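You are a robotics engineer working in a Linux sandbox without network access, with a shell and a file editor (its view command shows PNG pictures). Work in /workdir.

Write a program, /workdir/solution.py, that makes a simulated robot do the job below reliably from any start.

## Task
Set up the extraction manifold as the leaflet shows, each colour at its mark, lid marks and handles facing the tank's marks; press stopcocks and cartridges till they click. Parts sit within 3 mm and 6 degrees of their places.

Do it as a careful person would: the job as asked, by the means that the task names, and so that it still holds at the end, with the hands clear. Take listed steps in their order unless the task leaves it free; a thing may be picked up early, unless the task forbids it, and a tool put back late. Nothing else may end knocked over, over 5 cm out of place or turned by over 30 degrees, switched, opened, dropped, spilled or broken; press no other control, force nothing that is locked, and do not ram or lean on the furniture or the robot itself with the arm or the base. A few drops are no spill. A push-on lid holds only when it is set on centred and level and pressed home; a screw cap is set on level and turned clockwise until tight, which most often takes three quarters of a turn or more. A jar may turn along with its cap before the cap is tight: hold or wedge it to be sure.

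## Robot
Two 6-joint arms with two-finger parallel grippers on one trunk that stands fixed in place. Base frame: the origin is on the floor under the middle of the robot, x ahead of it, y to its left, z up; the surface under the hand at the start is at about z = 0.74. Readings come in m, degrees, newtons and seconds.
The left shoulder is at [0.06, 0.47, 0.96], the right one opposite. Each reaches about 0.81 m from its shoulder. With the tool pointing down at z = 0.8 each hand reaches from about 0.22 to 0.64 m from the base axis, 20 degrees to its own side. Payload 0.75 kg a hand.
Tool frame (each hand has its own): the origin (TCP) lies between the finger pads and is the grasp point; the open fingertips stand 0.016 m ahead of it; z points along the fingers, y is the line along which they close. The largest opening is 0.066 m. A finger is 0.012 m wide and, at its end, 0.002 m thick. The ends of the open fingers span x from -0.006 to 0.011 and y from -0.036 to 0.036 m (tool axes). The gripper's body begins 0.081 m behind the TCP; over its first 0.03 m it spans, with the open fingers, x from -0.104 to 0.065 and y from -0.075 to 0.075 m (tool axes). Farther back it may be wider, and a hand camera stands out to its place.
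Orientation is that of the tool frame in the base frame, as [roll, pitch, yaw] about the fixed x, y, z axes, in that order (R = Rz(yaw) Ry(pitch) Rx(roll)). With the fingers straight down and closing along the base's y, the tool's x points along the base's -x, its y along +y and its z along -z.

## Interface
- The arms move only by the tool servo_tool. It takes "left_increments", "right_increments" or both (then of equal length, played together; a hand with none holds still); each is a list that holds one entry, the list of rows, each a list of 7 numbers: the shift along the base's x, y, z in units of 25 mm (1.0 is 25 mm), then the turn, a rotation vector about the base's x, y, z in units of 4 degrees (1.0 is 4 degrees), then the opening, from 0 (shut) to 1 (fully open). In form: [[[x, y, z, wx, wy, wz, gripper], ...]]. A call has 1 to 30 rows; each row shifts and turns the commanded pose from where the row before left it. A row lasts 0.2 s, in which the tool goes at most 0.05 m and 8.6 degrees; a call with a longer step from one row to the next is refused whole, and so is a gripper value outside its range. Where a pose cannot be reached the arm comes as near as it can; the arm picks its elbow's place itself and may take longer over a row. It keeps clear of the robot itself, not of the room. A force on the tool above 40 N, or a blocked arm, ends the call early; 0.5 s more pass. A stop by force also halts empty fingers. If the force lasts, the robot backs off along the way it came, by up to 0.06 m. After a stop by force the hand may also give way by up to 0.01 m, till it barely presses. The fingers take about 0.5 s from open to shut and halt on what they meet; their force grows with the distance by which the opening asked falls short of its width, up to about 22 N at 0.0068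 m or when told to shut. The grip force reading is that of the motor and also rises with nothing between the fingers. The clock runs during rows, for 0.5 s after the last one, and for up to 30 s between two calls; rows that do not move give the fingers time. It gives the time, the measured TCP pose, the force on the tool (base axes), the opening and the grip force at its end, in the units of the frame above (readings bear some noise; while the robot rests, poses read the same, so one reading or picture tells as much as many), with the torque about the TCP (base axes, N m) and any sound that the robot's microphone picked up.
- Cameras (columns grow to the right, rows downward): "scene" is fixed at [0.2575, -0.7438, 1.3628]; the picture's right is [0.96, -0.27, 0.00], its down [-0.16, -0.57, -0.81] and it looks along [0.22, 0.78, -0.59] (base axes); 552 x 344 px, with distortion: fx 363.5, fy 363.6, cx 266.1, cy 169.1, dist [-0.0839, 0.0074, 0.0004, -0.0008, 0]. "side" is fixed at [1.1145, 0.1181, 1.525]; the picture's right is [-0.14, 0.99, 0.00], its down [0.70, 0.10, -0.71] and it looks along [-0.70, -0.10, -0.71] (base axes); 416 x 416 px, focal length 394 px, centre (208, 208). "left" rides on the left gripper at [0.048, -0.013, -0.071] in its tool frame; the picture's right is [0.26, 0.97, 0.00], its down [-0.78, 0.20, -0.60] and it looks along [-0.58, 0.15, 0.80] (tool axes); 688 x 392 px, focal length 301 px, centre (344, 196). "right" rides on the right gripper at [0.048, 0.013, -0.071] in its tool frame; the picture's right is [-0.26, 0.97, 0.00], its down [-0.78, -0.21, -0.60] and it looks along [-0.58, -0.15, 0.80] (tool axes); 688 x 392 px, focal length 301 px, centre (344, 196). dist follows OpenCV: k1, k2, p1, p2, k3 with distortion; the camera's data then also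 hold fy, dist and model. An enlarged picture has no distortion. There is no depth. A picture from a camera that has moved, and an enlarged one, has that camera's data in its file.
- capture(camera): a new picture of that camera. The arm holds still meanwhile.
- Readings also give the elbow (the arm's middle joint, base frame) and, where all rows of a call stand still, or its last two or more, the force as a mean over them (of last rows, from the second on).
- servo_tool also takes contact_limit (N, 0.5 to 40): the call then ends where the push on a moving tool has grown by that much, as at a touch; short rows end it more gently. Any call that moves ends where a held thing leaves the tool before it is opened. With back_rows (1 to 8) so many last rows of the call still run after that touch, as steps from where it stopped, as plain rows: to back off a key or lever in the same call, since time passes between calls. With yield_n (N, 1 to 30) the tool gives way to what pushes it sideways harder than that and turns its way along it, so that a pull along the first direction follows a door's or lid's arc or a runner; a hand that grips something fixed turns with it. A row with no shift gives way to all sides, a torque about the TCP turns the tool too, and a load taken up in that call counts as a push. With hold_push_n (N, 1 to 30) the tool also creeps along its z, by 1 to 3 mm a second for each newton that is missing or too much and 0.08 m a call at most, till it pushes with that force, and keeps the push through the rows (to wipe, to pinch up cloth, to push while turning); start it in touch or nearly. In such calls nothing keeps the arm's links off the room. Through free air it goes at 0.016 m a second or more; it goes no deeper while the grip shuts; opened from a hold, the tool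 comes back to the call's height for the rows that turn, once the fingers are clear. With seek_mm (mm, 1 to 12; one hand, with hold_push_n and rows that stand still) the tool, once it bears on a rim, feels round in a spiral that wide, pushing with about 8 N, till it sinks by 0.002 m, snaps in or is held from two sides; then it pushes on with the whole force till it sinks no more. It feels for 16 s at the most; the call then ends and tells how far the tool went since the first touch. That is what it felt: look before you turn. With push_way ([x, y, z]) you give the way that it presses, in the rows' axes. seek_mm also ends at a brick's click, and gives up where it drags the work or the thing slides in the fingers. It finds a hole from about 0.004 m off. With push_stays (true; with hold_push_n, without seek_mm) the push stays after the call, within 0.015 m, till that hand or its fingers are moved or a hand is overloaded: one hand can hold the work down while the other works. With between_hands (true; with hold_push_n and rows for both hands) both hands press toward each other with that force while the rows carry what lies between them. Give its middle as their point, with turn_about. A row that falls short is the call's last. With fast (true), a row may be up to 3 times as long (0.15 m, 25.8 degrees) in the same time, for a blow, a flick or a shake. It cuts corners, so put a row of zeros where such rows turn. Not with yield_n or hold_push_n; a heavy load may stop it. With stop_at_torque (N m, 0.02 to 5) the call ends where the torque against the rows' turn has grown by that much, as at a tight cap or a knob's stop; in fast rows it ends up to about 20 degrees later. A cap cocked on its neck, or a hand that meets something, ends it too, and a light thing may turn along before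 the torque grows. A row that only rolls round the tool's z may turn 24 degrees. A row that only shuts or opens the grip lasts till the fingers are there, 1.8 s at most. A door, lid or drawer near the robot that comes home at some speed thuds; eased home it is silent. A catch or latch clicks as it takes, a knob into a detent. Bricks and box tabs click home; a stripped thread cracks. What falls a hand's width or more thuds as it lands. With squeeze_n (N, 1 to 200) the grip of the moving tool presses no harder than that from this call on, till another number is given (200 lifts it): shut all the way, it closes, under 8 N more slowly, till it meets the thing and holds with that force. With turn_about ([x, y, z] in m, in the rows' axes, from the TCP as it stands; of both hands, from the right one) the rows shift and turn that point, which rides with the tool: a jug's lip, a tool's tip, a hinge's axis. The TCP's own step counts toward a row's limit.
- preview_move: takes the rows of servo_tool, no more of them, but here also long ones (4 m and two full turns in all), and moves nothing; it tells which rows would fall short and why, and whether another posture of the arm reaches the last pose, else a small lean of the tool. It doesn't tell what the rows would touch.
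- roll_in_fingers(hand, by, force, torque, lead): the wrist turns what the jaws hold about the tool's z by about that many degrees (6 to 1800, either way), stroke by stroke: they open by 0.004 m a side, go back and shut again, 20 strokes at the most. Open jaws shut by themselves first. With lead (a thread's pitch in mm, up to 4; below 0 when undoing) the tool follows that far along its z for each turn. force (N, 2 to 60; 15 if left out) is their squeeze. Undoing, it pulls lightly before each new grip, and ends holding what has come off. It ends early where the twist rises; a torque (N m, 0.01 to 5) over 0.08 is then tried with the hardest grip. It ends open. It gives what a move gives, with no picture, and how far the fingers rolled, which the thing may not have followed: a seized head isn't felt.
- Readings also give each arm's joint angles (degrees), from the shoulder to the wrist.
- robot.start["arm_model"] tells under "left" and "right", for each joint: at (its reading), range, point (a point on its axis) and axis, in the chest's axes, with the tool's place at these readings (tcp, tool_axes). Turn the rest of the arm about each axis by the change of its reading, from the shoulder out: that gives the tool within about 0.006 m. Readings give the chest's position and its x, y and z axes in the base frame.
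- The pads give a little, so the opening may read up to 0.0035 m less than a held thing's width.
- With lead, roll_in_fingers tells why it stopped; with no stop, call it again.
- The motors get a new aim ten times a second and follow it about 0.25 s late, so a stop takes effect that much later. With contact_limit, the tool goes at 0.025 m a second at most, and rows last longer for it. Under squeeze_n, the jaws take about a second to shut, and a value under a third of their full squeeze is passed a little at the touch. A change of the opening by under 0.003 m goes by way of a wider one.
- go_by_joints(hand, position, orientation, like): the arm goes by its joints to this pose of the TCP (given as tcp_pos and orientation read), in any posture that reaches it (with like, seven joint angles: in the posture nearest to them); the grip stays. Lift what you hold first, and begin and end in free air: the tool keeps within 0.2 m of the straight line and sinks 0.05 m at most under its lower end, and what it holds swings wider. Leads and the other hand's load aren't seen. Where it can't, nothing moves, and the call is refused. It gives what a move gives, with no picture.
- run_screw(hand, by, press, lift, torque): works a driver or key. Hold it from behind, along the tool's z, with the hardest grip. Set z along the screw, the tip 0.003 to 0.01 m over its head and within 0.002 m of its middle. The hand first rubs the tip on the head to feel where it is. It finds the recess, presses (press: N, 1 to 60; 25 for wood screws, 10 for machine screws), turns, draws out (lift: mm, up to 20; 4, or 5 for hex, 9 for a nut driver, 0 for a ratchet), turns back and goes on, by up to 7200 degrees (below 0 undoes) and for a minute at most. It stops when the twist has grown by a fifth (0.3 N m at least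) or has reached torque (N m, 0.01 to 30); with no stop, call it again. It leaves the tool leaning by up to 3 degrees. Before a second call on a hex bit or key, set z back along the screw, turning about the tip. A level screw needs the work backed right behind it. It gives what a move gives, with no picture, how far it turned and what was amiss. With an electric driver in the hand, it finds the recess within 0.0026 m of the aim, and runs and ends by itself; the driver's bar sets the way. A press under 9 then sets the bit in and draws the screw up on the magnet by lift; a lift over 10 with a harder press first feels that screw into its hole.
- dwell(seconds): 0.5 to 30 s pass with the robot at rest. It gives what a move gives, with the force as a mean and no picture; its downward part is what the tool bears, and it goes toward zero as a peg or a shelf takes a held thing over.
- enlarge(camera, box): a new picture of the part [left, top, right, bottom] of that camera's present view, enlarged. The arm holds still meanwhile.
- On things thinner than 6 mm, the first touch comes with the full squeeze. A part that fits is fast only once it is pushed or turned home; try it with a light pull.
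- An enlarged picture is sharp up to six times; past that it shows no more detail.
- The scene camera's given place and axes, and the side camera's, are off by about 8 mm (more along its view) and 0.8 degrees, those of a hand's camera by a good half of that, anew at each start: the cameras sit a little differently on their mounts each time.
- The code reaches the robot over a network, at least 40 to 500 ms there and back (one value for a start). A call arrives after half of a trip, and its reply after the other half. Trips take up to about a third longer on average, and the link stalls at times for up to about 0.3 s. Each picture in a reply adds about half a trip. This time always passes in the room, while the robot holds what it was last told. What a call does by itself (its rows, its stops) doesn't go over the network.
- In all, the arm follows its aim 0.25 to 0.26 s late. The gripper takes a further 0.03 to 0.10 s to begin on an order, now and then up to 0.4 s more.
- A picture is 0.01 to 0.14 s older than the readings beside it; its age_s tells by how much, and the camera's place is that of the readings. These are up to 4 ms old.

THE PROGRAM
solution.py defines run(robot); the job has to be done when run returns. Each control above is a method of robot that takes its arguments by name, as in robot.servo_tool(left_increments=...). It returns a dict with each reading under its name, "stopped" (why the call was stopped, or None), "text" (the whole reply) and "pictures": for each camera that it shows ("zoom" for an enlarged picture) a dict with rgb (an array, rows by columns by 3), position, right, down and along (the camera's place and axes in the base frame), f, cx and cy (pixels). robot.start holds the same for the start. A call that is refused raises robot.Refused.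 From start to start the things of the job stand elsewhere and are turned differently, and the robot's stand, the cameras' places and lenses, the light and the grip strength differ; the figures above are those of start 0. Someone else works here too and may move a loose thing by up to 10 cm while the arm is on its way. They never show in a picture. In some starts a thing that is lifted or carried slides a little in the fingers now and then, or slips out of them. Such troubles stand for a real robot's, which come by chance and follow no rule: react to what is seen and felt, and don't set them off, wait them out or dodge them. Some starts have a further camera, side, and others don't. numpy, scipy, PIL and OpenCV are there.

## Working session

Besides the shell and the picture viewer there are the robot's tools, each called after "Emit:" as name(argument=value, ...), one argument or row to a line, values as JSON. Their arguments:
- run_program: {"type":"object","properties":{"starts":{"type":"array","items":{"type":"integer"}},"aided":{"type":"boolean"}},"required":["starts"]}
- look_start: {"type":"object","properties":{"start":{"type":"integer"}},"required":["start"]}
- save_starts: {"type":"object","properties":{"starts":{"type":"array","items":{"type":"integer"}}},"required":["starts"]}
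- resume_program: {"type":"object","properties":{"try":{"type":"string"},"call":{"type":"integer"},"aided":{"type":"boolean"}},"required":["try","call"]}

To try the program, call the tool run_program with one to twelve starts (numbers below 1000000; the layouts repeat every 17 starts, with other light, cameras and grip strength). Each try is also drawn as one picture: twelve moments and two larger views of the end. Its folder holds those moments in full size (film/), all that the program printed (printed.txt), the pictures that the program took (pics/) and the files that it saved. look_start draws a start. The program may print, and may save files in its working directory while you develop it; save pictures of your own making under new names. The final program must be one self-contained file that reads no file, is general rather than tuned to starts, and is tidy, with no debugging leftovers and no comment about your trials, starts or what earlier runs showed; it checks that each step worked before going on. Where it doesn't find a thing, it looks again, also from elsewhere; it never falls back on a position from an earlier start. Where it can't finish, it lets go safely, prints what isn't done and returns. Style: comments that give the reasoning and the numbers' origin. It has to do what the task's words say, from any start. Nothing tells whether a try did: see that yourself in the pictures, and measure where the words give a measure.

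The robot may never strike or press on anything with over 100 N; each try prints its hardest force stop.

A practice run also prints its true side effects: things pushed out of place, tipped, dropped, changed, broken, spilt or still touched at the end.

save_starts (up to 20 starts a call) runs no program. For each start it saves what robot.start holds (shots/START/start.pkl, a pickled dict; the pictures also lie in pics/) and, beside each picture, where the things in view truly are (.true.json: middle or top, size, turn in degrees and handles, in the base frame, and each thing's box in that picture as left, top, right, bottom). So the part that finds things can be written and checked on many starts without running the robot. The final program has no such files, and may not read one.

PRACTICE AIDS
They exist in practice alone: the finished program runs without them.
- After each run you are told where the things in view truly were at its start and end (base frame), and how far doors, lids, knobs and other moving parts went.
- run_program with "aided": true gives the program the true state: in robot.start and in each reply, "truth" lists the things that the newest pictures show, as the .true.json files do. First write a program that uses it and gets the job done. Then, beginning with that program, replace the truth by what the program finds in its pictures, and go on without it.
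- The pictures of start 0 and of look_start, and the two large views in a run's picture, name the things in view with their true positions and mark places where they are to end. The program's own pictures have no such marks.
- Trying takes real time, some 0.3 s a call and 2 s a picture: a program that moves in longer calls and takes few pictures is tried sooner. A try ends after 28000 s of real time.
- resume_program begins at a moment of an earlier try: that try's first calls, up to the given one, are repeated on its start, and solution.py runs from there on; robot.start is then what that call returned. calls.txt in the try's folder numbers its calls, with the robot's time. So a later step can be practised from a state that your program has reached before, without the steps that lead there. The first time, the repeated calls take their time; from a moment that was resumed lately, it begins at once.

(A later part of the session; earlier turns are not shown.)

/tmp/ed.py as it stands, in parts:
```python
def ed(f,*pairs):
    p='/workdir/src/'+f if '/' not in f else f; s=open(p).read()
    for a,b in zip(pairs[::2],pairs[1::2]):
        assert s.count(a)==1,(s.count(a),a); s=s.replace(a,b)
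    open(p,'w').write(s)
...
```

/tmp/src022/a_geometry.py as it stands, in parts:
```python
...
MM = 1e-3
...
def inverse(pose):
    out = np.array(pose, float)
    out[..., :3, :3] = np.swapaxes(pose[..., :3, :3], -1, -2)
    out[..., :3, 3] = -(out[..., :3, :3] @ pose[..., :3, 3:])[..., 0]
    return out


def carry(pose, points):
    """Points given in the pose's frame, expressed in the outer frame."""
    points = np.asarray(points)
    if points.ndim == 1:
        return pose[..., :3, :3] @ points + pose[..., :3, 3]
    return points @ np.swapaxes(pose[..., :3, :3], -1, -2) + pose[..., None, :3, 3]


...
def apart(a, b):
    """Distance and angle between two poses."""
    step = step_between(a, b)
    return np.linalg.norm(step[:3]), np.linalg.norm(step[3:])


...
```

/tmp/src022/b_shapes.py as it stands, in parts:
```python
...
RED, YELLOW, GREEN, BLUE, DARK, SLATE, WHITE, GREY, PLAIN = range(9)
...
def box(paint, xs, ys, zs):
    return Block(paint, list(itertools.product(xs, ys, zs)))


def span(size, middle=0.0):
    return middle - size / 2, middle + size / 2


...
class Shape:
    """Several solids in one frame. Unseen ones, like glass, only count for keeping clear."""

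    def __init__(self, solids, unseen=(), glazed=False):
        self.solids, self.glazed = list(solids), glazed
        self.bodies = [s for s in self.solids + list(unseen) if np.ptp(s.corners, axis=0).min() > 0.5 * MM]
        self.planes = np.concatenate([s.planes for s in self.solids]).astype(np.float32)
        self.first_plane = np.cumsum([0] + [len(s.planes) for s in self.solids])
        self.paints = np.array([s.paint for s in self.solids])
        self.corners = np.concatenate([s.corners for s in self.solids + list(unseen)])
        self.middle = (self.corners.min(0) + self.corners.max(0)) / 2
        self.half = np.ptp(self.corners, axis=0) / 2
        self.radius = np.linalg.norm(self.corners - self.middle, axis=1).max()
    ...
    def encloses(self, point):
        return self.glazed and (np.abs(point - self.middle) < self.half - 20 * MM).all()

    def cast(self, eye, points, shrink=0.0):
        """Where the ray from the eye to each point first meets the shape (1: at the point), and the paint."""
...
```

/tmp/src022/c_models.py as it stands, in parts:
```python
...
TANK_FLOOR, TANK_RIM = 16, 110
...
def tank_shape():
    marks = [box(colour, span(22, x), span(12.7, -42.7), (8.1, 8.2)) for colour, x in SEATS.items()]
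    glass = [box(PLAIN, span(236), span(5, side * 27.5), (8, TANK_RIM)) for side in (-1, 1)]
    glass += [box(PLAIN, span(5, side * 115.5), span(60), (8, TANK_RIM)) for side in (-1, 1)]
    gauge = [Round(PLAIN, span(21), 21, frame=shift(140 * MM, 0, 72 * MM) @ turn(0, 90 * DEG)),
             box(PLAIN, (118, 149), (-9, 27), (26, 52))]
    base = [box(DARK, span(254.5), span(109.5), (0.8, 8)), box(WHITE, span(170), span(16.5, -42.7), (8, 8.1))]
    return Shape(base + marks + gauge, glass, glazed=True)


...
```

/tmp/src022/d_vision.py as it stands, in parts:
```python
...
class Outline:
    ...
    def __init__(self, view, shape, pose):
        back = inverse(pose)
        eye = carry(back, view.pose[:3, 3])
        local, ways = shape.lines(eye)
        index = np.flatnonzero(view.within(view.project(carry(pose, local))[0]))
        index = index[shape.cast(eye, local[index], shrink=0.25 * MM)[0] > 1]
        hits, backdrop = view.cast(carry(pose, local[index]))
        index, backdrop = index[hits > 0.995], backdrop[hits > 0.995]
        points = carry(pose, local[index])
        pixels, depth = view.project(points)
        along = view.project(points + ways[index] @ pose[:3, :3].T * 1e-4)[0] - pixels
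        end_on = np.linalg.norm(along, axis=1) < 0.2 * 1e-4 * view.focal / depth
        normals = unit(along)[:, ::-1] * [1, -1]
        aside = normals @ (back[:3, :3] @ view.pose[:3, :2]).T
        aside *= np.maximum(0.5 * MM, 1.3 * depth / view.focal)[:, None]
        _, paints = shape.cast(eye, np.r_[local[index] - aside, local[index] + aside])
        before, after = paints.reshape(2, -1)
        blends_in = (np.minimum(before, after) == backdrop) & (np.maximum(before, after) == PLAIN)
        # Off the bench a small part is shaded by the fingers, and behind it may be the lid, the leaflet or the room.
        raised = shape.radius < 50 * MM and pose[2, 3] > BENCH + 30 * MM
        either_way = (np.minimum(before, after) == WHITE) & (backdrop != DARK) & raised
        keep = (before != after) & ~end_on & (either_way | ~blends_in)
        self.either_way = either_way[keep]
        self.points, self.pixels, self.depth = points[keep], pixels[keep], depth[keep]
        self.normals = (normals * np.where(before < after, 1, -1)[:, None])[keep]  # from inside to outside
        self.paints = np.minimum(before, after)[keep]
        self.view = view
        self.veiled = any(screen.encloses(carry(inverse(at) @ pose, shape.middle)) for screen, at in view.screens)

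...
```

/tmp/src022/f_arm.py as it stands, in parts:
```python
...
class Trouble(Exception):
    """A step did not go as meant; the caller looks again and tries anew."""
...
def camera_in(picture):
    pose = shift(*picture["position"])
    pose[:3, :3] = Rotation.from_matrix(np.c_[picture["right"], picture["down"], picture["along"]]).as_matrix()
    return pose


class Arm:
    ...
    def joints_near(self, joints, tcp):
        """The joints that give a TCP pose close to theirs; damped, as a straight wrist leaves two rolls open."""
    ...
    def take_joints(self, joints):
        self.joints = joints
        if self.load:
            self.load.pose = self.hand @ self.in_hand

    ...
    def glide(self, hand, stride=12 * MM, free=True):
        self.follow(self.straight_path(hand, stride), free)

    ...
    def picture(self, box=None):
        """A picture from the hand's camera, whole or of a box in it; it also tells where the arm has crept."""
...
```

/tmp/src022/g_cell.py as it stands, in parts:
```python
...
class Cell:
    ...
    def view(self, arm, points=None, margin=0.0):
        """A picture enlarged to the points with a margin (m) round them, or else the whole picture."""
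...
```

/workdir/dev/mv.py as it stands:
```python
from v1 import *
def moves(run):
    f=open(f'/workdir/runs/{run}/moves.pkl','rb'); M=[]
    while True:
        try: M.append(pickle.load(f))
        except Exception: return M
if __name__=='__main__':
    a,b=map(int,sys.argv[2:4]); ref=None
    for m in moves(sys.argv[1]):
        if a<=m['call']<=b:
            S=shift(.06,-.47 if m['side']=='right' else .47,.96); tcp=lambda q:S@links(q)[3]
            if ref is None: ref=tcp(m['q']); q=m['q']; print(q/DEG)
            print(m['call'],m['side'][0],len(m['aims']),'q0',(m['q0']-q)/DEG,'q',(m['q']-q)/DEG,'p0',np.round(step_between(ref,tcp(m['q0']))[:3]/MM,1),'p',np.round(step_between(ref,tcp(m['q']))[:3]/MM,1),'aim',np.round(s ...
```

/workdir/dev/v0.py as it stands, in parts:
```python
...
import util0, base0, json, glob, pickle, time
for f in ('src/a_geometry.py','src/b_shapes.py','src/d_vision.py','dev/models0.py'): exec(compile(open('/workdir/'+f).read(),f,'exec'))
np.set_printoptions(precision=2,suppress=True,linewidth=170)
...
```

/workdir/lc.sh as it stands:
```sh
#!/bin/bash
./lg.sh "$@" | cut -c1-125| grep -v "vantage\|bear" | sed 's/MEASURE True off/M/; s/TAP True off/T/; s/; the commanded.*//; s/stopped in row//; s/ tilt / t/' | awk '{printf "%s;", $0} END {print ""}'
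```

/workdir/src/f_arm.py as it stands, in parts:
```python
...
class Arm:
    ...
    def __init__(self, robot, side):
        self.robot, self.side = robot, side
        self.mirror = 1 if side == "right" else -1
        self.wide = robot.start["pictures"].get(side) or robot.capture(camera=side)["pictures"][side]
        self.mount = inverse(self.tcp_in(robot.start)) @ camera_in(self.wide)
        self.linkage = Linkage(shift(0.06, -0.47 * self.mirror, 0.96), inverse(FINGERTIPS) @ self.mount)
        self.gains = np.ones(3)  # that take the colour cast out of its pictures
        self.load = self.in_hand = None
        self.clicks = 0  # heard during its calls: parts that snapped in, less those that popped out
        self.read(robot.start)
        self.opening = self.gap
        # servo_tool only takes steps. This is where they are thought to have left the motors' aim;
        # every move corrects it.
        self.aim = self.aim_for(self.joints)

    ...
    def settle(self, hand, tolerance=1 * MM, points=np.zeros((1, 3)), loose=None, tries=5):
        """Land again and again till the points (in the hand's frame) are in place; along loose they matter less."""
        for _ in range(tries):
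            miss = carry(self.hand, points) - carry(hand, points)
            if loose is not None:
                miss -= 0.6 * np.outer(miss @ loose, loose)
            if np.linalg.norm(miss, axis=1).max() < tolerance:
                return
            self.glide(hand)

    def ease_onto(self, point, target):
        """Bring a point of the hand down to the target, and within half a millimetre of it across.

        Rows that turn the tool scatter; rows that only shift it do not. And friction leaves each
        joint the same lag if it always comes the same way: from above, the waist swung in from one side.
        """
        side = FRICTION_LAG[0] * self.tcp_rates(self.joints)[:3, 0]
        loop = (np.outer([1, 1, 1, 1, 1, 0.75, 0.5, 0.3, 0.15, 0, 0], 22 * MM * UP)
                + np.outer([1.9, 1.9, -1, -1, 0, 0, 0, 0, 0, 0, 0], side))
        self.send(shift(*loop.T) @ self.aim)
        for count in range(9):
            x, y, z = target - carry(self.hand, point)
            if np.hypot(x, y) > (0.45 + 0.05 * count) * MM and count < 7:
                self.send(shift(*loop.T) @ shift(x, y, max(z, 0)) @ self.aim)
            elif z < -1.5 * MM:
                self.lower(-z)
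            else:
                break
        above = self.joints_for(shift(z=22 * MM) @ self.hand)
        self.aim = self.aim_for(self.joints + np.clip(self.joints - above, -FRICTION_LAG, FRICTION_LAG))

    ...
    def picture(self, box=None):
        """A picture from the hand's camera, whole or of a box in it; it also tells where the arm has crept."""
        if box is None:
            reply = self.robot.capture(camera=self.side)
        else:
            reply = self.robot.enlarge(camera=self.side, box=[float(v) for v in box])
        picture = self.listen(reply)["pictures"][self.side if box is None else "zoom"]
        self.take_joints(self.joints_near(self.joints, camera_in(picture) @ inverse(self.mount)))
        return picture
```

View /tmp/a.png

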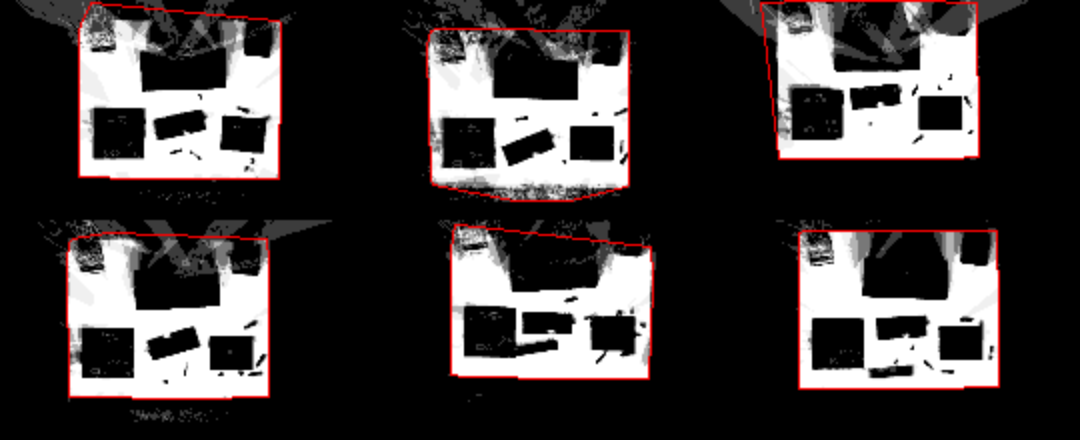

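```bash
cd /workdir/dev; sed -n 1,30p ../src/a_geometry.py; python3 - <<'E'
from ed import *
# ---- arm
ed('f_arm.py','''        self.gains = np.ones(3)''','''        self.mountings = [np.c_[np.zeros((3, 3)), 0.2 * np.eye(3), np.zeros(3)]]  # equations, see picture()
        self.gains = np.ones(3)''',
'''        self.take_joints(self.joints_near(self.joints, camera_in(picture) @ inverse(self.mount)))
''','''        # The camera's given place is the TCP's reading plus one offset in the tool's axes and another,
        # of up to 2 mm, in the base's. Both are fitted to all pictures so far.
        camera, tcp = camera_in(picture), camera_in(picture) @ inverse(self.mount)
        self.mountings.append(np.c_[tcp[:3, :3], np.eye(3), (camera - self.tcp(self.joints))[:3, 3]])
        equations = np.vstack(self.mountings)
        offsets = np.linalg.lstsq(equations[:, :6], equations[:, 6], rcond=None)[0]
        tcp[:3, 3] = camera[:3, 3] - equations[-3:, :6] @ offsets
        self.take_joints(self.joints_near(self.joints, tcp))
''',
'''            self.glide(hand)

    def ease_onto''','''            self.glide(hand)
            if count and apart(self.hand, hand)[0] > 5 * MM:
                raise Trouble(f"the {self.side} hand is blocked")

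    def ease_onto''',
'''        for _ in range(tries):
            miss = carry(self.hand''','''        for count in range(tries):
            miss = carry(self.hand''',
'''[1, 1, 1, 1, 1, 0.75, 0.5, 0.3, 0.15, 0, 0], 22''','''[0.5, 1, 1, 1, 1, 1, 1, 0.75, 0.5, 0.3, 0.15, 0, 0], 22''',
'''[1.9, 1.9, -1, -1, 0, 0, 0, 0, 0, 0, 0]''','''[0, 0, 1.9, 1.9, -1, -1, 0, 0, 0, 0, 0, 0, 0]''')
ed('f_arm.py','self.glide(hand)\n            if count','self.glide(hand, 8 * MM)\n            if count')
# ---- glass
ed('b_shapes.py','''    """Several solids in one frame. Unseen ones, like glass, only count for keeping clear."""

    def __init__(self, solids, unseen=(), glazed=False):
        self.solids, self.glazed = list(solids), glazed''','''    """Several solids in one frame. Unseen ones only count for keeping clear; glazed is a space behind glass."""

    def __init__(self, solids, unseen=(), glazed=None):
        self.solids, self.glazed = list(solids), glazed and Shape([glazed])''',
'''(np.abs(point - self.middle) < self.half - 20 * MM).all()''','''(np.abs(point - self.glazed.middle) < self.glazed.half - [0, 0, 20 * MM]).all()''')
ed('c_models.py','glazed=True','glazed=box(PLAIN, span(235), span(60), (8, TANK_RIM))')
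ed('d_vision.py','''        hits, backdrop = view.cast(carry(pose, local[index]))
''','''        if shape.glazed:  # through two panes, edges are too dull to count on
            index = index[shape.glazed.cast(eye, local[index])[0] > 1]
        hits, backdrop = view.cast(carry(pose, local[index]))
''')
E
grep -n "INSTALL green stop" ../runs/022_start3/log.txt; cd ..; ./lc.sh 022_start3 505 516; cd dev; python3 mv.py 022_start3 508 515 | sed 's/  */ /g; s/\[ /[/g'; python3 mv.py 022_start2 552 558 | sed 's/  */ /g; s/\[ /[/g'
```

```text
import collections
import contextlib
import functools
import itertools

import cv2
import numpy as np
from scipy.linalg import block_diag
from scipy.spatial.transform import Rotation

DEG = np.pi / 180
MM = 1e-3
UP = np.array([0.0, 0.0, 1.0])


# ------------------------------------------------------------------------------------------
# Rigid poses: 4 x 4 matrices in metres. Most helpers also take stacks of them.
# ------------------------------------------------------------------------------------------

def unit(v):
    v = np.asarray(v, float)
    return v / (np.linalg.norm(v, axis=-1, keepdims=True) + 1e-12)


def turn(axis, angle):
    """Pose that turns by angle about the x (0), y (1) or z (2) axis."""
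    angle = np.asarray(angle, float)
    pose = np.tile(np.eye(4), angle.shape + (1, 1))
    i, j = (axis + 1) % 3, (axis + 2) % 3
    pose[..., i, i] = pose[..., j, j] = np.cos(angle)
715:957s c449 INSTALL green stopcock
c506 eased [-0.2 0.5 0.3];c508 M [-0.5 0.4 9.8] ang [0.5 -0.4 0.8] truly [-1. -0.4 9.6] t1;c509 touch off [0.1 0.6 1.5] ang [0.4 -0.4 0.9];c510 TEXT ['heard: snap'] None;c510 pressed -1 off [0.1 0.3 0.1] ang [0.2 -0.3 0.9];c511 grip left 22.7 22.7 [-0.5 0.5 -1.6];c513 T [-0.1 0.1 0.5] ang [0.8 0.4 0.9] truly [-0. -0.4 0.6] t0;c514 TEXT ['heard: pop'] None;c516 M [0.2 0.5 0.1] ang [0.9 0.2 -2.4] truly [-0. 0.6 0.6] t0;c516 RESULT green stopcock True truly [-0. 0.6 0.6] t0 cpu 9;c516 INSTALL blue stopcock;c516 PLAN blue stopcock 5.1R(4,z25 l75)(-0,z14 l135^) [426.6 3.1 1014.5];
[-50.83 56.98 45.36 37.41 33.54 141.28]
509 l 5 q0 [-0.05 -0.62 -0.44 -1.03 0.96 1.26] q [0. 0. 0. 0. 0. 0.] p0 [-0.7 -0.1 8.2] p [0. 0. 0.] aim [1. -1.1 9.6]
510 l 4 q0 [0. 0. 0. 0. 0. 0.] q [0.01 0.09 0.11 0.11 -0.26 -0.41] p0 [0. 0. 0.] p [-0. -0.2 -1.4] aim [1.5 -1.9 16.9]
511 l 3 q0 [0.01 0.09 0.11 0.11 -0.26 -0.41] q [0.02 0.07 0.34 0.02 -0.28 -0.42] p0 [-0. -0.2 -1.4] p [-0.5 0.3 -2.9] aim [1.5 -1.9 16.9]
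514 l 8 q0 [-0. 0.08 0.46 0.34 -0.44 -0.65] q [0.05 -2.36 -3.05 -4.45 4.5 4.98] p0 [-0.5 0.2 -3.3] p [0.2 0.7 39.3] aim [0.8 -1. 65.1]
[34.45 48.64 58.5 31.76 57.25 -65.53]
552 r 3 q0 [-0.02 0.01 -0.01 -0.04 -0.08 -0. ] q [0. 0. 0. 0. 0. 0.] p0 [0.5 -0.2 -0.1] p [0. 0. 0.] aim [4.2 3.4 19.4]
553 r 10 q0 [0. 0. 0. 0. 0. 0.] q [4.79 -7.33 13.91 -8.09 -15.44 21.85] p0 [0. 0. 0.] p [-20.4 4.6 -2.9] aim [-26.1 19.7 16.5]
554 r 8 q0 [4.79 -7.33 13.91 -8.09 -15.44 21.85] q [5.11 -7.26 13.61 -9.46 -15.22 23.83] p0 [-20.4 4.6 -2.9] p [-20.9 5.1 -3.2] aim [-32.9 27.6 16.4]
555 r 9 q0 [5.11 -7.26 13.61 -9.46 -15.22 23.83] q [5.53 -7.11 13.27 -10.7 -15.23 26.21] p0 [-20.9 5.1 -3.2] p [-21.5 6.9 -3.6] aim [-39.4 35.4 16.3]
556 r 4 q0 [5.53 -7.11 13.27 -10.7 -15.23 26.21] q [5.5 -7.05 13.12 -10.7 -14.99 26.21] p0 [-21.5 6.9 -3.6] p [-21.5 6.8 -3.6] aim [-17.8 10.7 15.4]
557 r 3 q0 [5.5 -7.05 13.12 -10.7 -14.99 26.21] q [5.55 -7.09 13.15 -10.84 -15.06 26.36] p0 [-21.5 6.8 -3.6] p [-21.5 6.9 -3.4] aim [-17.8 10.7 15.4]
558 r 8 q0 [5.55 -7.09 13.15 -10.84 -15.06 26.36] q [5.53 -10.52 10.24 -13.11 -8.79 29.29] p0 [-21.5 6.9 -3.4] p [-22.2 6. 41.5] aim [-19.6 10.2 60.7]
```

```bash
cd /workdir; wc src/*.py; cat src/a_geometry.py src/b_shapes.py
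```

```text
   106    433   3238 src/a_geometry.py
   150   1062   8403 src/b_shapes.py
   132    984   6897 src/c_models.py
   264   1991  15264 src/d_vision.py
   130    887   6709 src/e_kinematics.py
   218   1310  10961 src/f_arm.py
   208   1244  10425 src/g_cell.py
   275   1961  16148 src/h_find.py
   308   2153  18469 src/i_plan.py
   130    928   6810 src/j_parts.py
   161    795   7270 src/k_steps.py
   265   1586  14060 src/l_fit.py
   106    432   4483 src/m_job.py
  2453  15766 129137 total
import collections
import contextlib
import functools
import itertools

import cv2
import numpy as np
from scipy.linalg import block_diag
from scipy.spatial.transform import Rotation

DEG = np.pi / 180
MM = 1e-3
UP = np.array([0.0, 0.0, 1.0])


# ------------------------------------------------------------------------------------------
# Rigid poses: 4 x 4 matrices in metres. Most helpers also take stacks of them.
# ------------------------------------------------------------------------------------------

def unit(v):
    v = np.asarray(v, float)
    return v / (np.linalg.norm(v, axis=-1, keepdims=True) + 1e-12)


def turn(axis, angle):
    """Pose that turns by angle about the x (0), y (1) or z (2) axis."""
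    angle = np.asarray(angle, float)
    pose = np.tile(np.eye(4), angle.shape + (1, 1))
    i, j = (axis + 1) % 3, (axis + 2) % 3
    pose[..., i, i] = pose[..., j, j] = np.cos(angle)
    pose[..., j, i] = np.sin(angle)
    pose[..., i, j] = -np.sin(angle)
    return pose


def shift(x=0.0, y=0.0, z=0.0):
    place = np.stack(np.broadcast_arrays(x, y, z), -1).astype(float)
    pose = np.tile(np.eye(4), place.shape[:-1] + (1, 1))
    pose[..., :3, 3] = place
    return pose


def inverse(pose):
    out = np.array(pose, float)
    out[..., :3, :3] = np.swapaxes(pose[..., :3, :3], -1, -2)
    out[..., :3, 3] = -(out[..., :3, :3] @ pose[..., :3, 3:])[..., 0]
    return out


def carry(pose, points):
    """Points given in the pose's frame, expressed in the outer frame."""
    points = np.asarray(points)
    if points.ndim == 1:
        return pose[..., :3, :3] @ points + pose[..., :3, 3]
    return points @ np.swapaxes(pose[..., :3, :3], -1, -2) + pose[..., None, :3, 3]


def nudged(pose, step):
    """The pose shifted by step[:3] and turned about its own origin by step[3:] (outer axes)."""
    out = pose.copy()
    out[:3, :3] = cv2.Rodrigues(np.array(step[3:], float))[0] @ pose[:3, :3]
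    out[:3, 3] += step[:3]
    return out


def step_between(start, end):
    """The step with which nudged() takes start to end."""
    return np.r_[end[:3, 3] - start[:3, 3],
                 Rotation.from_matrix(end[:3, :3] @ start[:3, :3].T).as_rotvec()]


def apart(a, b):
    """Distance and angle between two poses."""
    step = step_between(a, b)
    return np.linalg.norm(step[:3]), np.linalg.norm(step[3:])


def angle_between(a, b):
    return np.arccos(np.clip(np.sum(unit(a) * unit(b), -1), -1, 1))


def heading(v):
    return np.arctan2(v[..., 1], v[..., 0])


def wrapped(angle):
    return (angle + np.pi) % (2 * np.pi) - np.pi


def twists(axes, points, origin):
    """How a pose at the origin steps (rows) for a turn about each axis (columns)."""
    return np.c_[cross(axes, origin - points), axes].T


def step_rates(pivot, origin):
    """Turns the step of a pose at the pivot into that of one at the origin that goes along with it."""
    return np.c_[np.eye(6, 3), twists(np.eye(3), pivot, origin)]


def cross(a, b):
    """np.cross for rows of three, without its overhead."""
    return np.stack([a[..., 1] * b[..., 2] - a[..., 2] * b[..., 1],
                     a[..., 2] * b[..., 0] - a[..., 0] * b[..., 2],
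                     a[..., 0] * b[..., 1] - a[..., 1] * b[..., 0]], -1)


# ------------------------------------------------------------------------------------------
# Shapes: every thing is a few convex solids, which serve both for seeing and for keeping clear.
# ------------------------------------------------------------------------------------------

# Paints, by rank: where two meet in a picture, the edge is sought by the one named first.
RED, YELLOW, GREEN, BLUE, DARK, SLATE, WHITE, GREY, PLAIN = range(9)
COLOURS = {RED: "red", YELLOW: "yellow", GREEN: "green", BLUE: "blue"}


class Block:
    """A convex solid with eight corners (mm), numbered like a cube's: 4 x + 2 y + z."""
    FACES = ((0, 1, 3, 2), (4, 6, 7, 5), (0, 4, 5, 1), (2, 3, 7, 6), (0, 2, 6, 4), (1, 5, 7, 3))
    sunk = 0

    def __init__(self, paint, corners):
        self.paint = paint
        self.corners = corners = np.asarray(corners, float) * MM
        planes = []
        for a, b, c, d in self.FACES:
            normal = unit(cross(corners[c] - corners[a], corners[d] - corners[b]) / MM ** 2)
            normal *= np.sign(normal @ (corners[a] - corners.mean(0)))
            planes.append(np.r_[normal, (corners @ normal).max()])
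        self.planes = np.array(planes)
        points, ways = [], []
        for a, bit in itertools.product(range(8), (1, 2, 4)):
            along = corners[a | bit] - corners[a]
            length = np.linalg.norm(along)
            under_print = not a & 1 and np.linalg.norm(corners[a | 1] - corners[a]) < 0.5 * MM
            if length > 2 * MM and not under_print:
                count = int(np.sqrt(length / MM) * 1.2)
                points += [corners[a] + along * (k + 0.7) / (count + 0.4) for k in range(count)]
                ways += [along / length] * count
        self.edges = np.array(points), np.array(ways)

    def skin(self, spacing):
        """Points all over the surface, at most spacing apart."""
        c = self.corners.reshape(2, 2, 2, 3)
        lengths = [np.linalg.norm(np.diff(c, axis=k), axis=-1).max() for k in range(3)]
        grid = np.stack(np.meshgrid(*[np.linspace(0, 1, int(n / spacing) + 2) for n in lengths]), -1)
        grid = grid.reshape(-1, 3)
        grid = grid[((grid == 0) | (grid == 1)).any(1)]
        share = np.stack([1 - grid, grid], -1)
        return np.einsum("ni,nj,nk,ijkd->nd", share[:, 0], share[:, 1], share[:, 2], c)


def box(paint, xs, ys, zs):
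    return Block(paint, list(itertools.product(xs, ys, zs)))


def span(size, middle=0.0):
    return middle - size / 2, middle + size / 2


class Round:
    """A cylinder or cut cone (mm) along the z of its frame; rims tells which rims show an edge.
    A sunk one lies in a hollow, and shows through that much of the solids round it."""

    def __init__(self, paint, zs, radius, top_radius=None, at=(0, 0), frame=np.eye(4), rims=(0, 1), sunk=0):
        self.paint, self.sunk = paint, sunk * MM
        self.frame = frame @ shift(at[0] * MM, at[1] * MM)
        self.zs = np.array(zs, float) * MM
        self.radii = np.array([radius, radius if top_radius is None else top_radius], float) * MM
        self.slope = np.diff(self.radii)[0] / np.diff(self.zs)[0]
        around = turn(2, np.arange(16) * np.pi / 8)
        outward, tangent = around[:, :3, 0], around[:, :3, 1]
        sides = np.c_[outward - self.slope * UP, np.full(16, self.radii[0] - self.slope * self.zs[0])]
        planes = np.r_[sides / np.hypot(1, self.slope), [[0, 0, -1, -self.zs[0]], [0, 0, 1, self.zs[1]]]]
        normals = planes[:, :3] @ self.frame[:3, :3].T
        self.planes = np.c_[normals, planes[:, 3] + normals @ self.frame[:3, 3]]
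        rings = [carry(self.frame, outward * r + UP * z) for r, z in zip(self.radii, self.zs)]
        self.corners = np.concatenate(rings)
        self.edges = (np.array([rings[k] for k in rims]).reshape(-1, 3),
                      np.tile(tangent @ self.frame[:3, :3].T, (len(rims), 1)))
        count = int(np.sqrt(np.diff(self.zs)[0] / MM) * 1.8) if np.diff(self.zs)[0] > 2 * MM else 0
        self.shares = (np.arange(count) + 0.7) / (count + 0.4)

    def flanks(self, eye):
        """Points and directions along the two lines at which the eye's rays graze the side."""
        local = (eye - self.frame[:3, 3]) @ self.frame[:3, :3]
        grazing = (self.radii[0] + self.slope * (local[2] - self.zs[0])) / (np.hypot(*local[:2]) + 1e-9)
        if abs(grazing) > 0.95 or not len(self.shares):
            return np.zeros((0, 3)), np.zeros((0, 3))
        angles = np.arctan2(local[1], local[0]) + np.arccos(grazing) * np.array([-1, 1])
        outward = np.cos(angles)[:, None] * self.frame[:3, 0] + np.sin(angles)[:, None] * self.frame[:3, 1]
        low, high = [self.frame[:3, 3] + outward * r + self.frame[:3, 2] * z
                     for r, z in zip(self.radii, self.zs)]
        points = low[:, None] + (high - low)[:, None] * self.shares[:, None]
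        return points.reshape(-1, 3), np.repeat(unit(high - low), len(self.shares), 0)

    def skin(self, spacing):
        low, high = self.corners.reshape(2, 16, 3)[:, ::1 if self.radii.max() > 1.3 * spacing else 2]
        shares = np.linspace(0, 1, int(np.diff(self.zs)[0] / spacing) + 2)
        return (low + (high - low) * shares[:, None, None]).reshape(-1, 3)


class Shape:
    """Several solids in one frame. Unseen ones only count for keeping clear; glazed is a space behind glass."""

    def __init__(self, solids, unseen=(), glazed=None):
        self.solids, self.glazed = list(solids), glazed and Shape([glazed])
        self.bodies = [s for s in self.solids + list(unseen) if np.ptp(s.corners, axis=0).min() > 0.5 * MM]
        self.planes = np.concatenate([s.planes for s in self.solids]).astype(np.float32)
        self.first_plane = np.cumsum([0] + [len(s.planes) for s in self.solids])
        self.paints = np.array([s.paint for s in self.solids])
        self.corners = np.concatenate([s.corners for s in self.solids + list(unseen)])
        self.middle = (self.corners.min(0) + self.corners.max(0)) / 2
        self.half = np.ptp(self.corners, axis=0) / 2
        self.radius = np.linalg.norm(self.corners - self.middle, axis=1).max()
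        self.edges = [np.concatenate(part) for part in zip(*[s.edges for s in self.solids if not s.sunk])]

    def skin(self):
        return np.concatenate([body.skin(np.clip(self.radius / 10, 4 * MM, 12 * MM)) for body in self.bodies])

    def encloses(self, point):
        return self.glazed and (np.abs(point - self.glazed.middle) < self.glazed.half - [0, 0, 20 * MM]).all()

    def cast(self, eye, points, shrink=0.0):
        """Where the ray from the eye to each point first meets the shape (1: at the point), and the paint."""
        normals = self.planes[:, :3]
        room = (self.planes[:, 3] - shrink - normals @ eye).astype(np.float32)[:, None]
        rate = normals @ (points - eye).astype(np.float32).T + np.float32(1e-12)
        reach = room / rate
        ins, outs = np.where(rate < 0, reach, np.float32(0)), np.where(rate > 0, reach, np.float32(1e9))
        hits = np.empty((len(self.solids), len(points)), np.float32)
        for k, (a, b) in enumerate(zip(self.first_plane, self.first_plane[1:])):
            enter = ins[a:b].max(0)
            hits[k] = np.where(enter < outs[a:b].min(0), enter, np.inf)
            if self.solids[k].sunk:
                hits[k] -= self.solids[k].sunk / np.linalg.norm(points - eye, axis=1)
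        nearest = hits.min(0)
        return nearest, np.where(np.isfinite(nearest), self.paints[hits.argmin(0)], PLAIN)

    def lines(self, eye):
        """Points and directions on all lines that may show as an edge from the eye."""
        parts = [self.edges] + [s.flanks(eye) for s in self.solids if isinstance(s, Round)]
        parts += [(s.edges[0] + s.sunk * unit(eye - s.edges[0]), s.edges[1]) for s in self.solids if s.sunk]
        return [np.concatenate(part) for part in zip(*parts)]

    def distances(self, points, far):
        """How far outside the shape each point lies (on the low side near corners), up to far."""
        out = np.full(len(points), far, np.float32)
        near = np.flatnonzero((np.abs(points - self.middle) < self.half + far).all(1))
        if len(near):
            close = points[near].T
            for body in self.bodies:
                out[near] = np.minimum(out[near], (body.planes[:, :3] @ close - body.planes[:, 3:]).max(0))
        return out
```

```bash
cd /workdir; cat src/c_models.py
```

```text
# ------------------------------------------------------------------------------------------
# The things. Sizes are in mm, measured on the parts by fitting outlines to close-up pictures.
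# Each frame has z up from the foot, x along the row of four, and the marks on the -y side.
# ------------------------------------------------------------------------------------------

BENCH = 0.74
SEATS = {RED: -60, YELLOW: -20, GREEN: 20, BLUE: 60}  # marks 1 to 4 along the tank, rack and lid
BOARD_TOP = 8
TANK_FLOOR, TANK_RIM = 16, 110
POST_X, POST_TOP, RACK_FLOOR, RACK_DECK = 94, 90, 4, 50
LID_UNDERSIDE, LID_TOP, PORT_TOP = 22.8, 32.8, 41.3
TUBE_TOP, STOPCOCK_TOP, CARTRIDGE_TOP = 82, 29, 73
TIP, PLUG = 7, 6.7  # the length of the tips of stopcocks and cartridges, and how deep they plug in


def tank_shape():
    marks = [box(colour, span(22, x), span(12.7, -42.7), (8.1, 8.2)) for colour, x in SEATS.items()]
    glass = [box(PLAIN, span(236), span(5, side * 27.5), (8, TANK_RIM)) for side in (-1, 1)]
    glass += [box(PLAIN, span(5, side * 115.5), span(60), (8, TANK_RIM)) for side in (-1, 1)]
    gauge = [Round(PLAIN, span(21), 21, frame=shift(140 * MM, 0, 72 * MM) @ turn(0, 90 * DEG)),
             box(PLAIN, (118, 149), (-9, 27), (26, 52))]
    base = [box(DARK, span(254.5), span(109.5), (0.8, 8)), box(WHITE, span(170), span(16.5, -42.7), (8, 8.1))]
    return Shape(base + marks + gauge, glass, glazed=box(PLAIN, span(235), span(60), (8, TANK_RIM)))


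def rack_shape():
    plates = [box(WHITE, span(222.4), span(46), zs) for zs in ((0, RACK_FLOOR), (15, 18), (46.5, RACK_DECK))]
    posts = [Round(WHITE, (RACK_DECK, POST_TOP), 6, at=(side * POST_X, 0)) for side in (-1, 1)]
    holes = [Round(PLAIN, (RACK_DECK, RACK_DECK + 0.1), 8.6, at=(x, 0), rims=(1,)) for x in SEATS.values()]
    return Shape(plates + posts + holes)


def lid_shape():
    marks = [box(colour, span(21.5, x), span(10.3, -21), (LID_TOP, LID_TOP + 0.1)) for colour, x in SEATS.items()]
    ports = [Round(DARK, (LID_TOP, PORT_TOP), 5.9, at=(x, 0)) for x in SEATS.values()]
    legs = [Round(DARK, (4, LID_UNDERSIDE), 3.9, at=at, rims=()) for at in itertools.product(span(216), span(40))]
    underneath = box(PLAIN, span(222), span(46), (0, LID_UNDERSIDE))
    return Shape([box(WHITE, span(235), span(59), (LID_UNDERSIDE, LID_TOP))] + marks + ports + legs, [underneath])


def tube_shape(colour):
    bore = Round(PLAIN, (76, 76.05), 8.1, rims=())  # seen from inside, the band is too dull to count
    return Shape([Round(colour, (60, 76), 8.1), bore], [Round(PLAIN, (0, TUBE_TOP), 8)])


def tip_solids():
    return [Round(WHITE, (0, 0.6), 1.5, 2.1, rims=(0,)), Round(WHITE, (0.6, TIP), 2.1, rims=())]


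def stopcock_shape(colour):
    hub = Round(colour, (4.5, 10.3), 3.85, frame=shift(z=14 * MM) @ turn(0, 90 * DEG), rims=())
    handle = box(colour, span(15.6), (-13.8, -10.3), span(5.2, 14))
    socket = Round(SLATE, (26.3, 26.35), 2.45, rims=(1,), sunk=4.5)
    return Shape(tip_solids() + [Round(WHITE, (TIP, 20.5), 6.5), Round(WHITE, (20.5, STOPCOCK_TOP), 6), socket, hub, handle])


def cartridge_shape(colour):
    return Shape(tip_solids() + [
        Round(WHITE, (TIP, 11), 4, 8, rims=(0,)), Round(WHITE, (11, 49), 8, rims=(0,)), Round(colour, (49, 65), 8.1),
        Round(WHITE, (65, 71), 8, rims=()), Round(WHITE, (71, CARTRIDGE_TOP), 10)])


CUPS = (-78, -26, 26, 78)


def tube_board_shape():
    plate = [box(GREY, span(260), span(250), (7.7, BOARD_TOP)), box(WHITE, span(90), span(13, -117), (8, 8.1))]
    return Shape(plate + [Round(SLATE, (8, 29), 12, at=(x, -75)) for x in CUPS],
                 [box(PLAIN, span(260), span(250), (0, 8))] + [Round(PLAIN, (29, 32), 12, at=(x, -75)) for x in CUPS])


def cartridge_board_shape():
    plate = [box(GREY, span(220), span(170), (7.7, BOARD_TOP)), box(WHITE, span(90), span(14, -77), (8, 8.1))]
    stands = [(x, y, radius, top) for x in CUPS for y, radius, top in ((50, 12, 35), (-35, 6, 18))]
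    rims = [Round(PLAIN, (top, top + 3), radius, at=(x, y)) for x, y, radius, top in stands]
    return Shape(plate + [Round(SLATE, (8, top), radius, at=(x, y)) for x, y, radius, top in stands],
                 [box(PLAIN, span(220), span(170), (0, 8))] + rims)


def leaflet_shape():
    """A sheet that leans back on its easel, taken as one wedge."""
    return Shape([Block(WHITE, [(x, y, z) for x in span(420) for y, z in ((-96, 0), (90, 265), (96, 0), (96, 265))])])


LEAFLET_FOOT = box(WHITE, span(420), (-96, -56), (0, 1))  # the sheet's lowest strip, as if it lay flat

# The beam that carries the arms, their feet on it, and the mast behind them.
TRUNK = Shape([box(DARK, (-200, 175), span(1200), (0, 835)), box(DARK, (-200, -40), span(100), (835, 1600))]
              + [Round(DARK, (835, 1000), 95, at=(60, y)) for y in span(940)])
FOREARM_SHAPE = Shape([Round(DARK, (-30, 330), 40)])

# A hand's frame has the tool's axes and its origin midway between the very ends of the fingers.
FINGERTIPS = shift(3 * MM, 0, 16 * MM)
# Cuts through a finger: z, its extent in x, and how far its inner and outer face lie beyond the gap.
FINGER_CUTS = [(0, (-5, 5), (0, 1.6)), (-22, (-12.1, 9.6), (1.9, 11)), (-45, (-19.5, 14.4), (4.3, 19.5)),
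               (-64, (-26, 20), (5.5, 23)), (-97, (-30, 24), (4, 24))]


def finger_solids(gap, pieces):
    return [Block(DARK, [(cut[1][i], side * (gap / MM / 2 + cut[2][j]), cut[0])
                         for i in (0, 1) for j in (0, 1) for cut in (back, front)])
            for front, back in zip(FINGER_CUTS, FINGER_CUTS[1:pieces + 1]) for side in (-1, 1)]


class Hand:
    """A gripper at one opening: as a body, as what hides things from its own camera, and as points."""

    def __init__(self, gap):
        fingers = finger_solids(gap, 4)
        knuckles = shift(13 * MM, 0, -66 * MM) @ turn(0, 90 * DEG)
        bulges = [Round(DARK, span(20, side * (gap / MM / 2 + 15.7)), 11.5, frame=knuckles) for side in (-1, 1)]
        rail, motor = box(DARK, (-28, 20), span(150), (-127, -97)), box(DARK, span(64), span(56), (-215, -127))
        housing = box(DARK, (-108, -28), span(50), (-162, -112))
        camera = box(DARK, (20, 63), span(48), (-107, -81))
        self.body = Shape(fingers + bulges + [rail, motor, housing, camera])
        self.screen = Shape(fingers + bulges + [rail])
        # Points stand sparser away from the tips, and each then stands for a ball of half that spacing.
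        spacings = [2.5, 2.5, 5, 5] + [8] * 6 + [14] * 4
        skins = [solid.skin(spacing * MM) for solid, spacing in zip(self.body.solids, spacings)]
        self.points = np.concatenate(skins)
        self.radii = np.interp(-self.points[:, 2], [0.015, 0.045, 0.1], [0, 1 * MM, 7 * MM])

    @staticmethod
    @functools.lru_cache(None)
    def _of(millimetres):
        return Hand(millimetres * MM)

    @staticmethod
    def at(gap):
        return Hand._of(max(0, round(gap / MM)))
```

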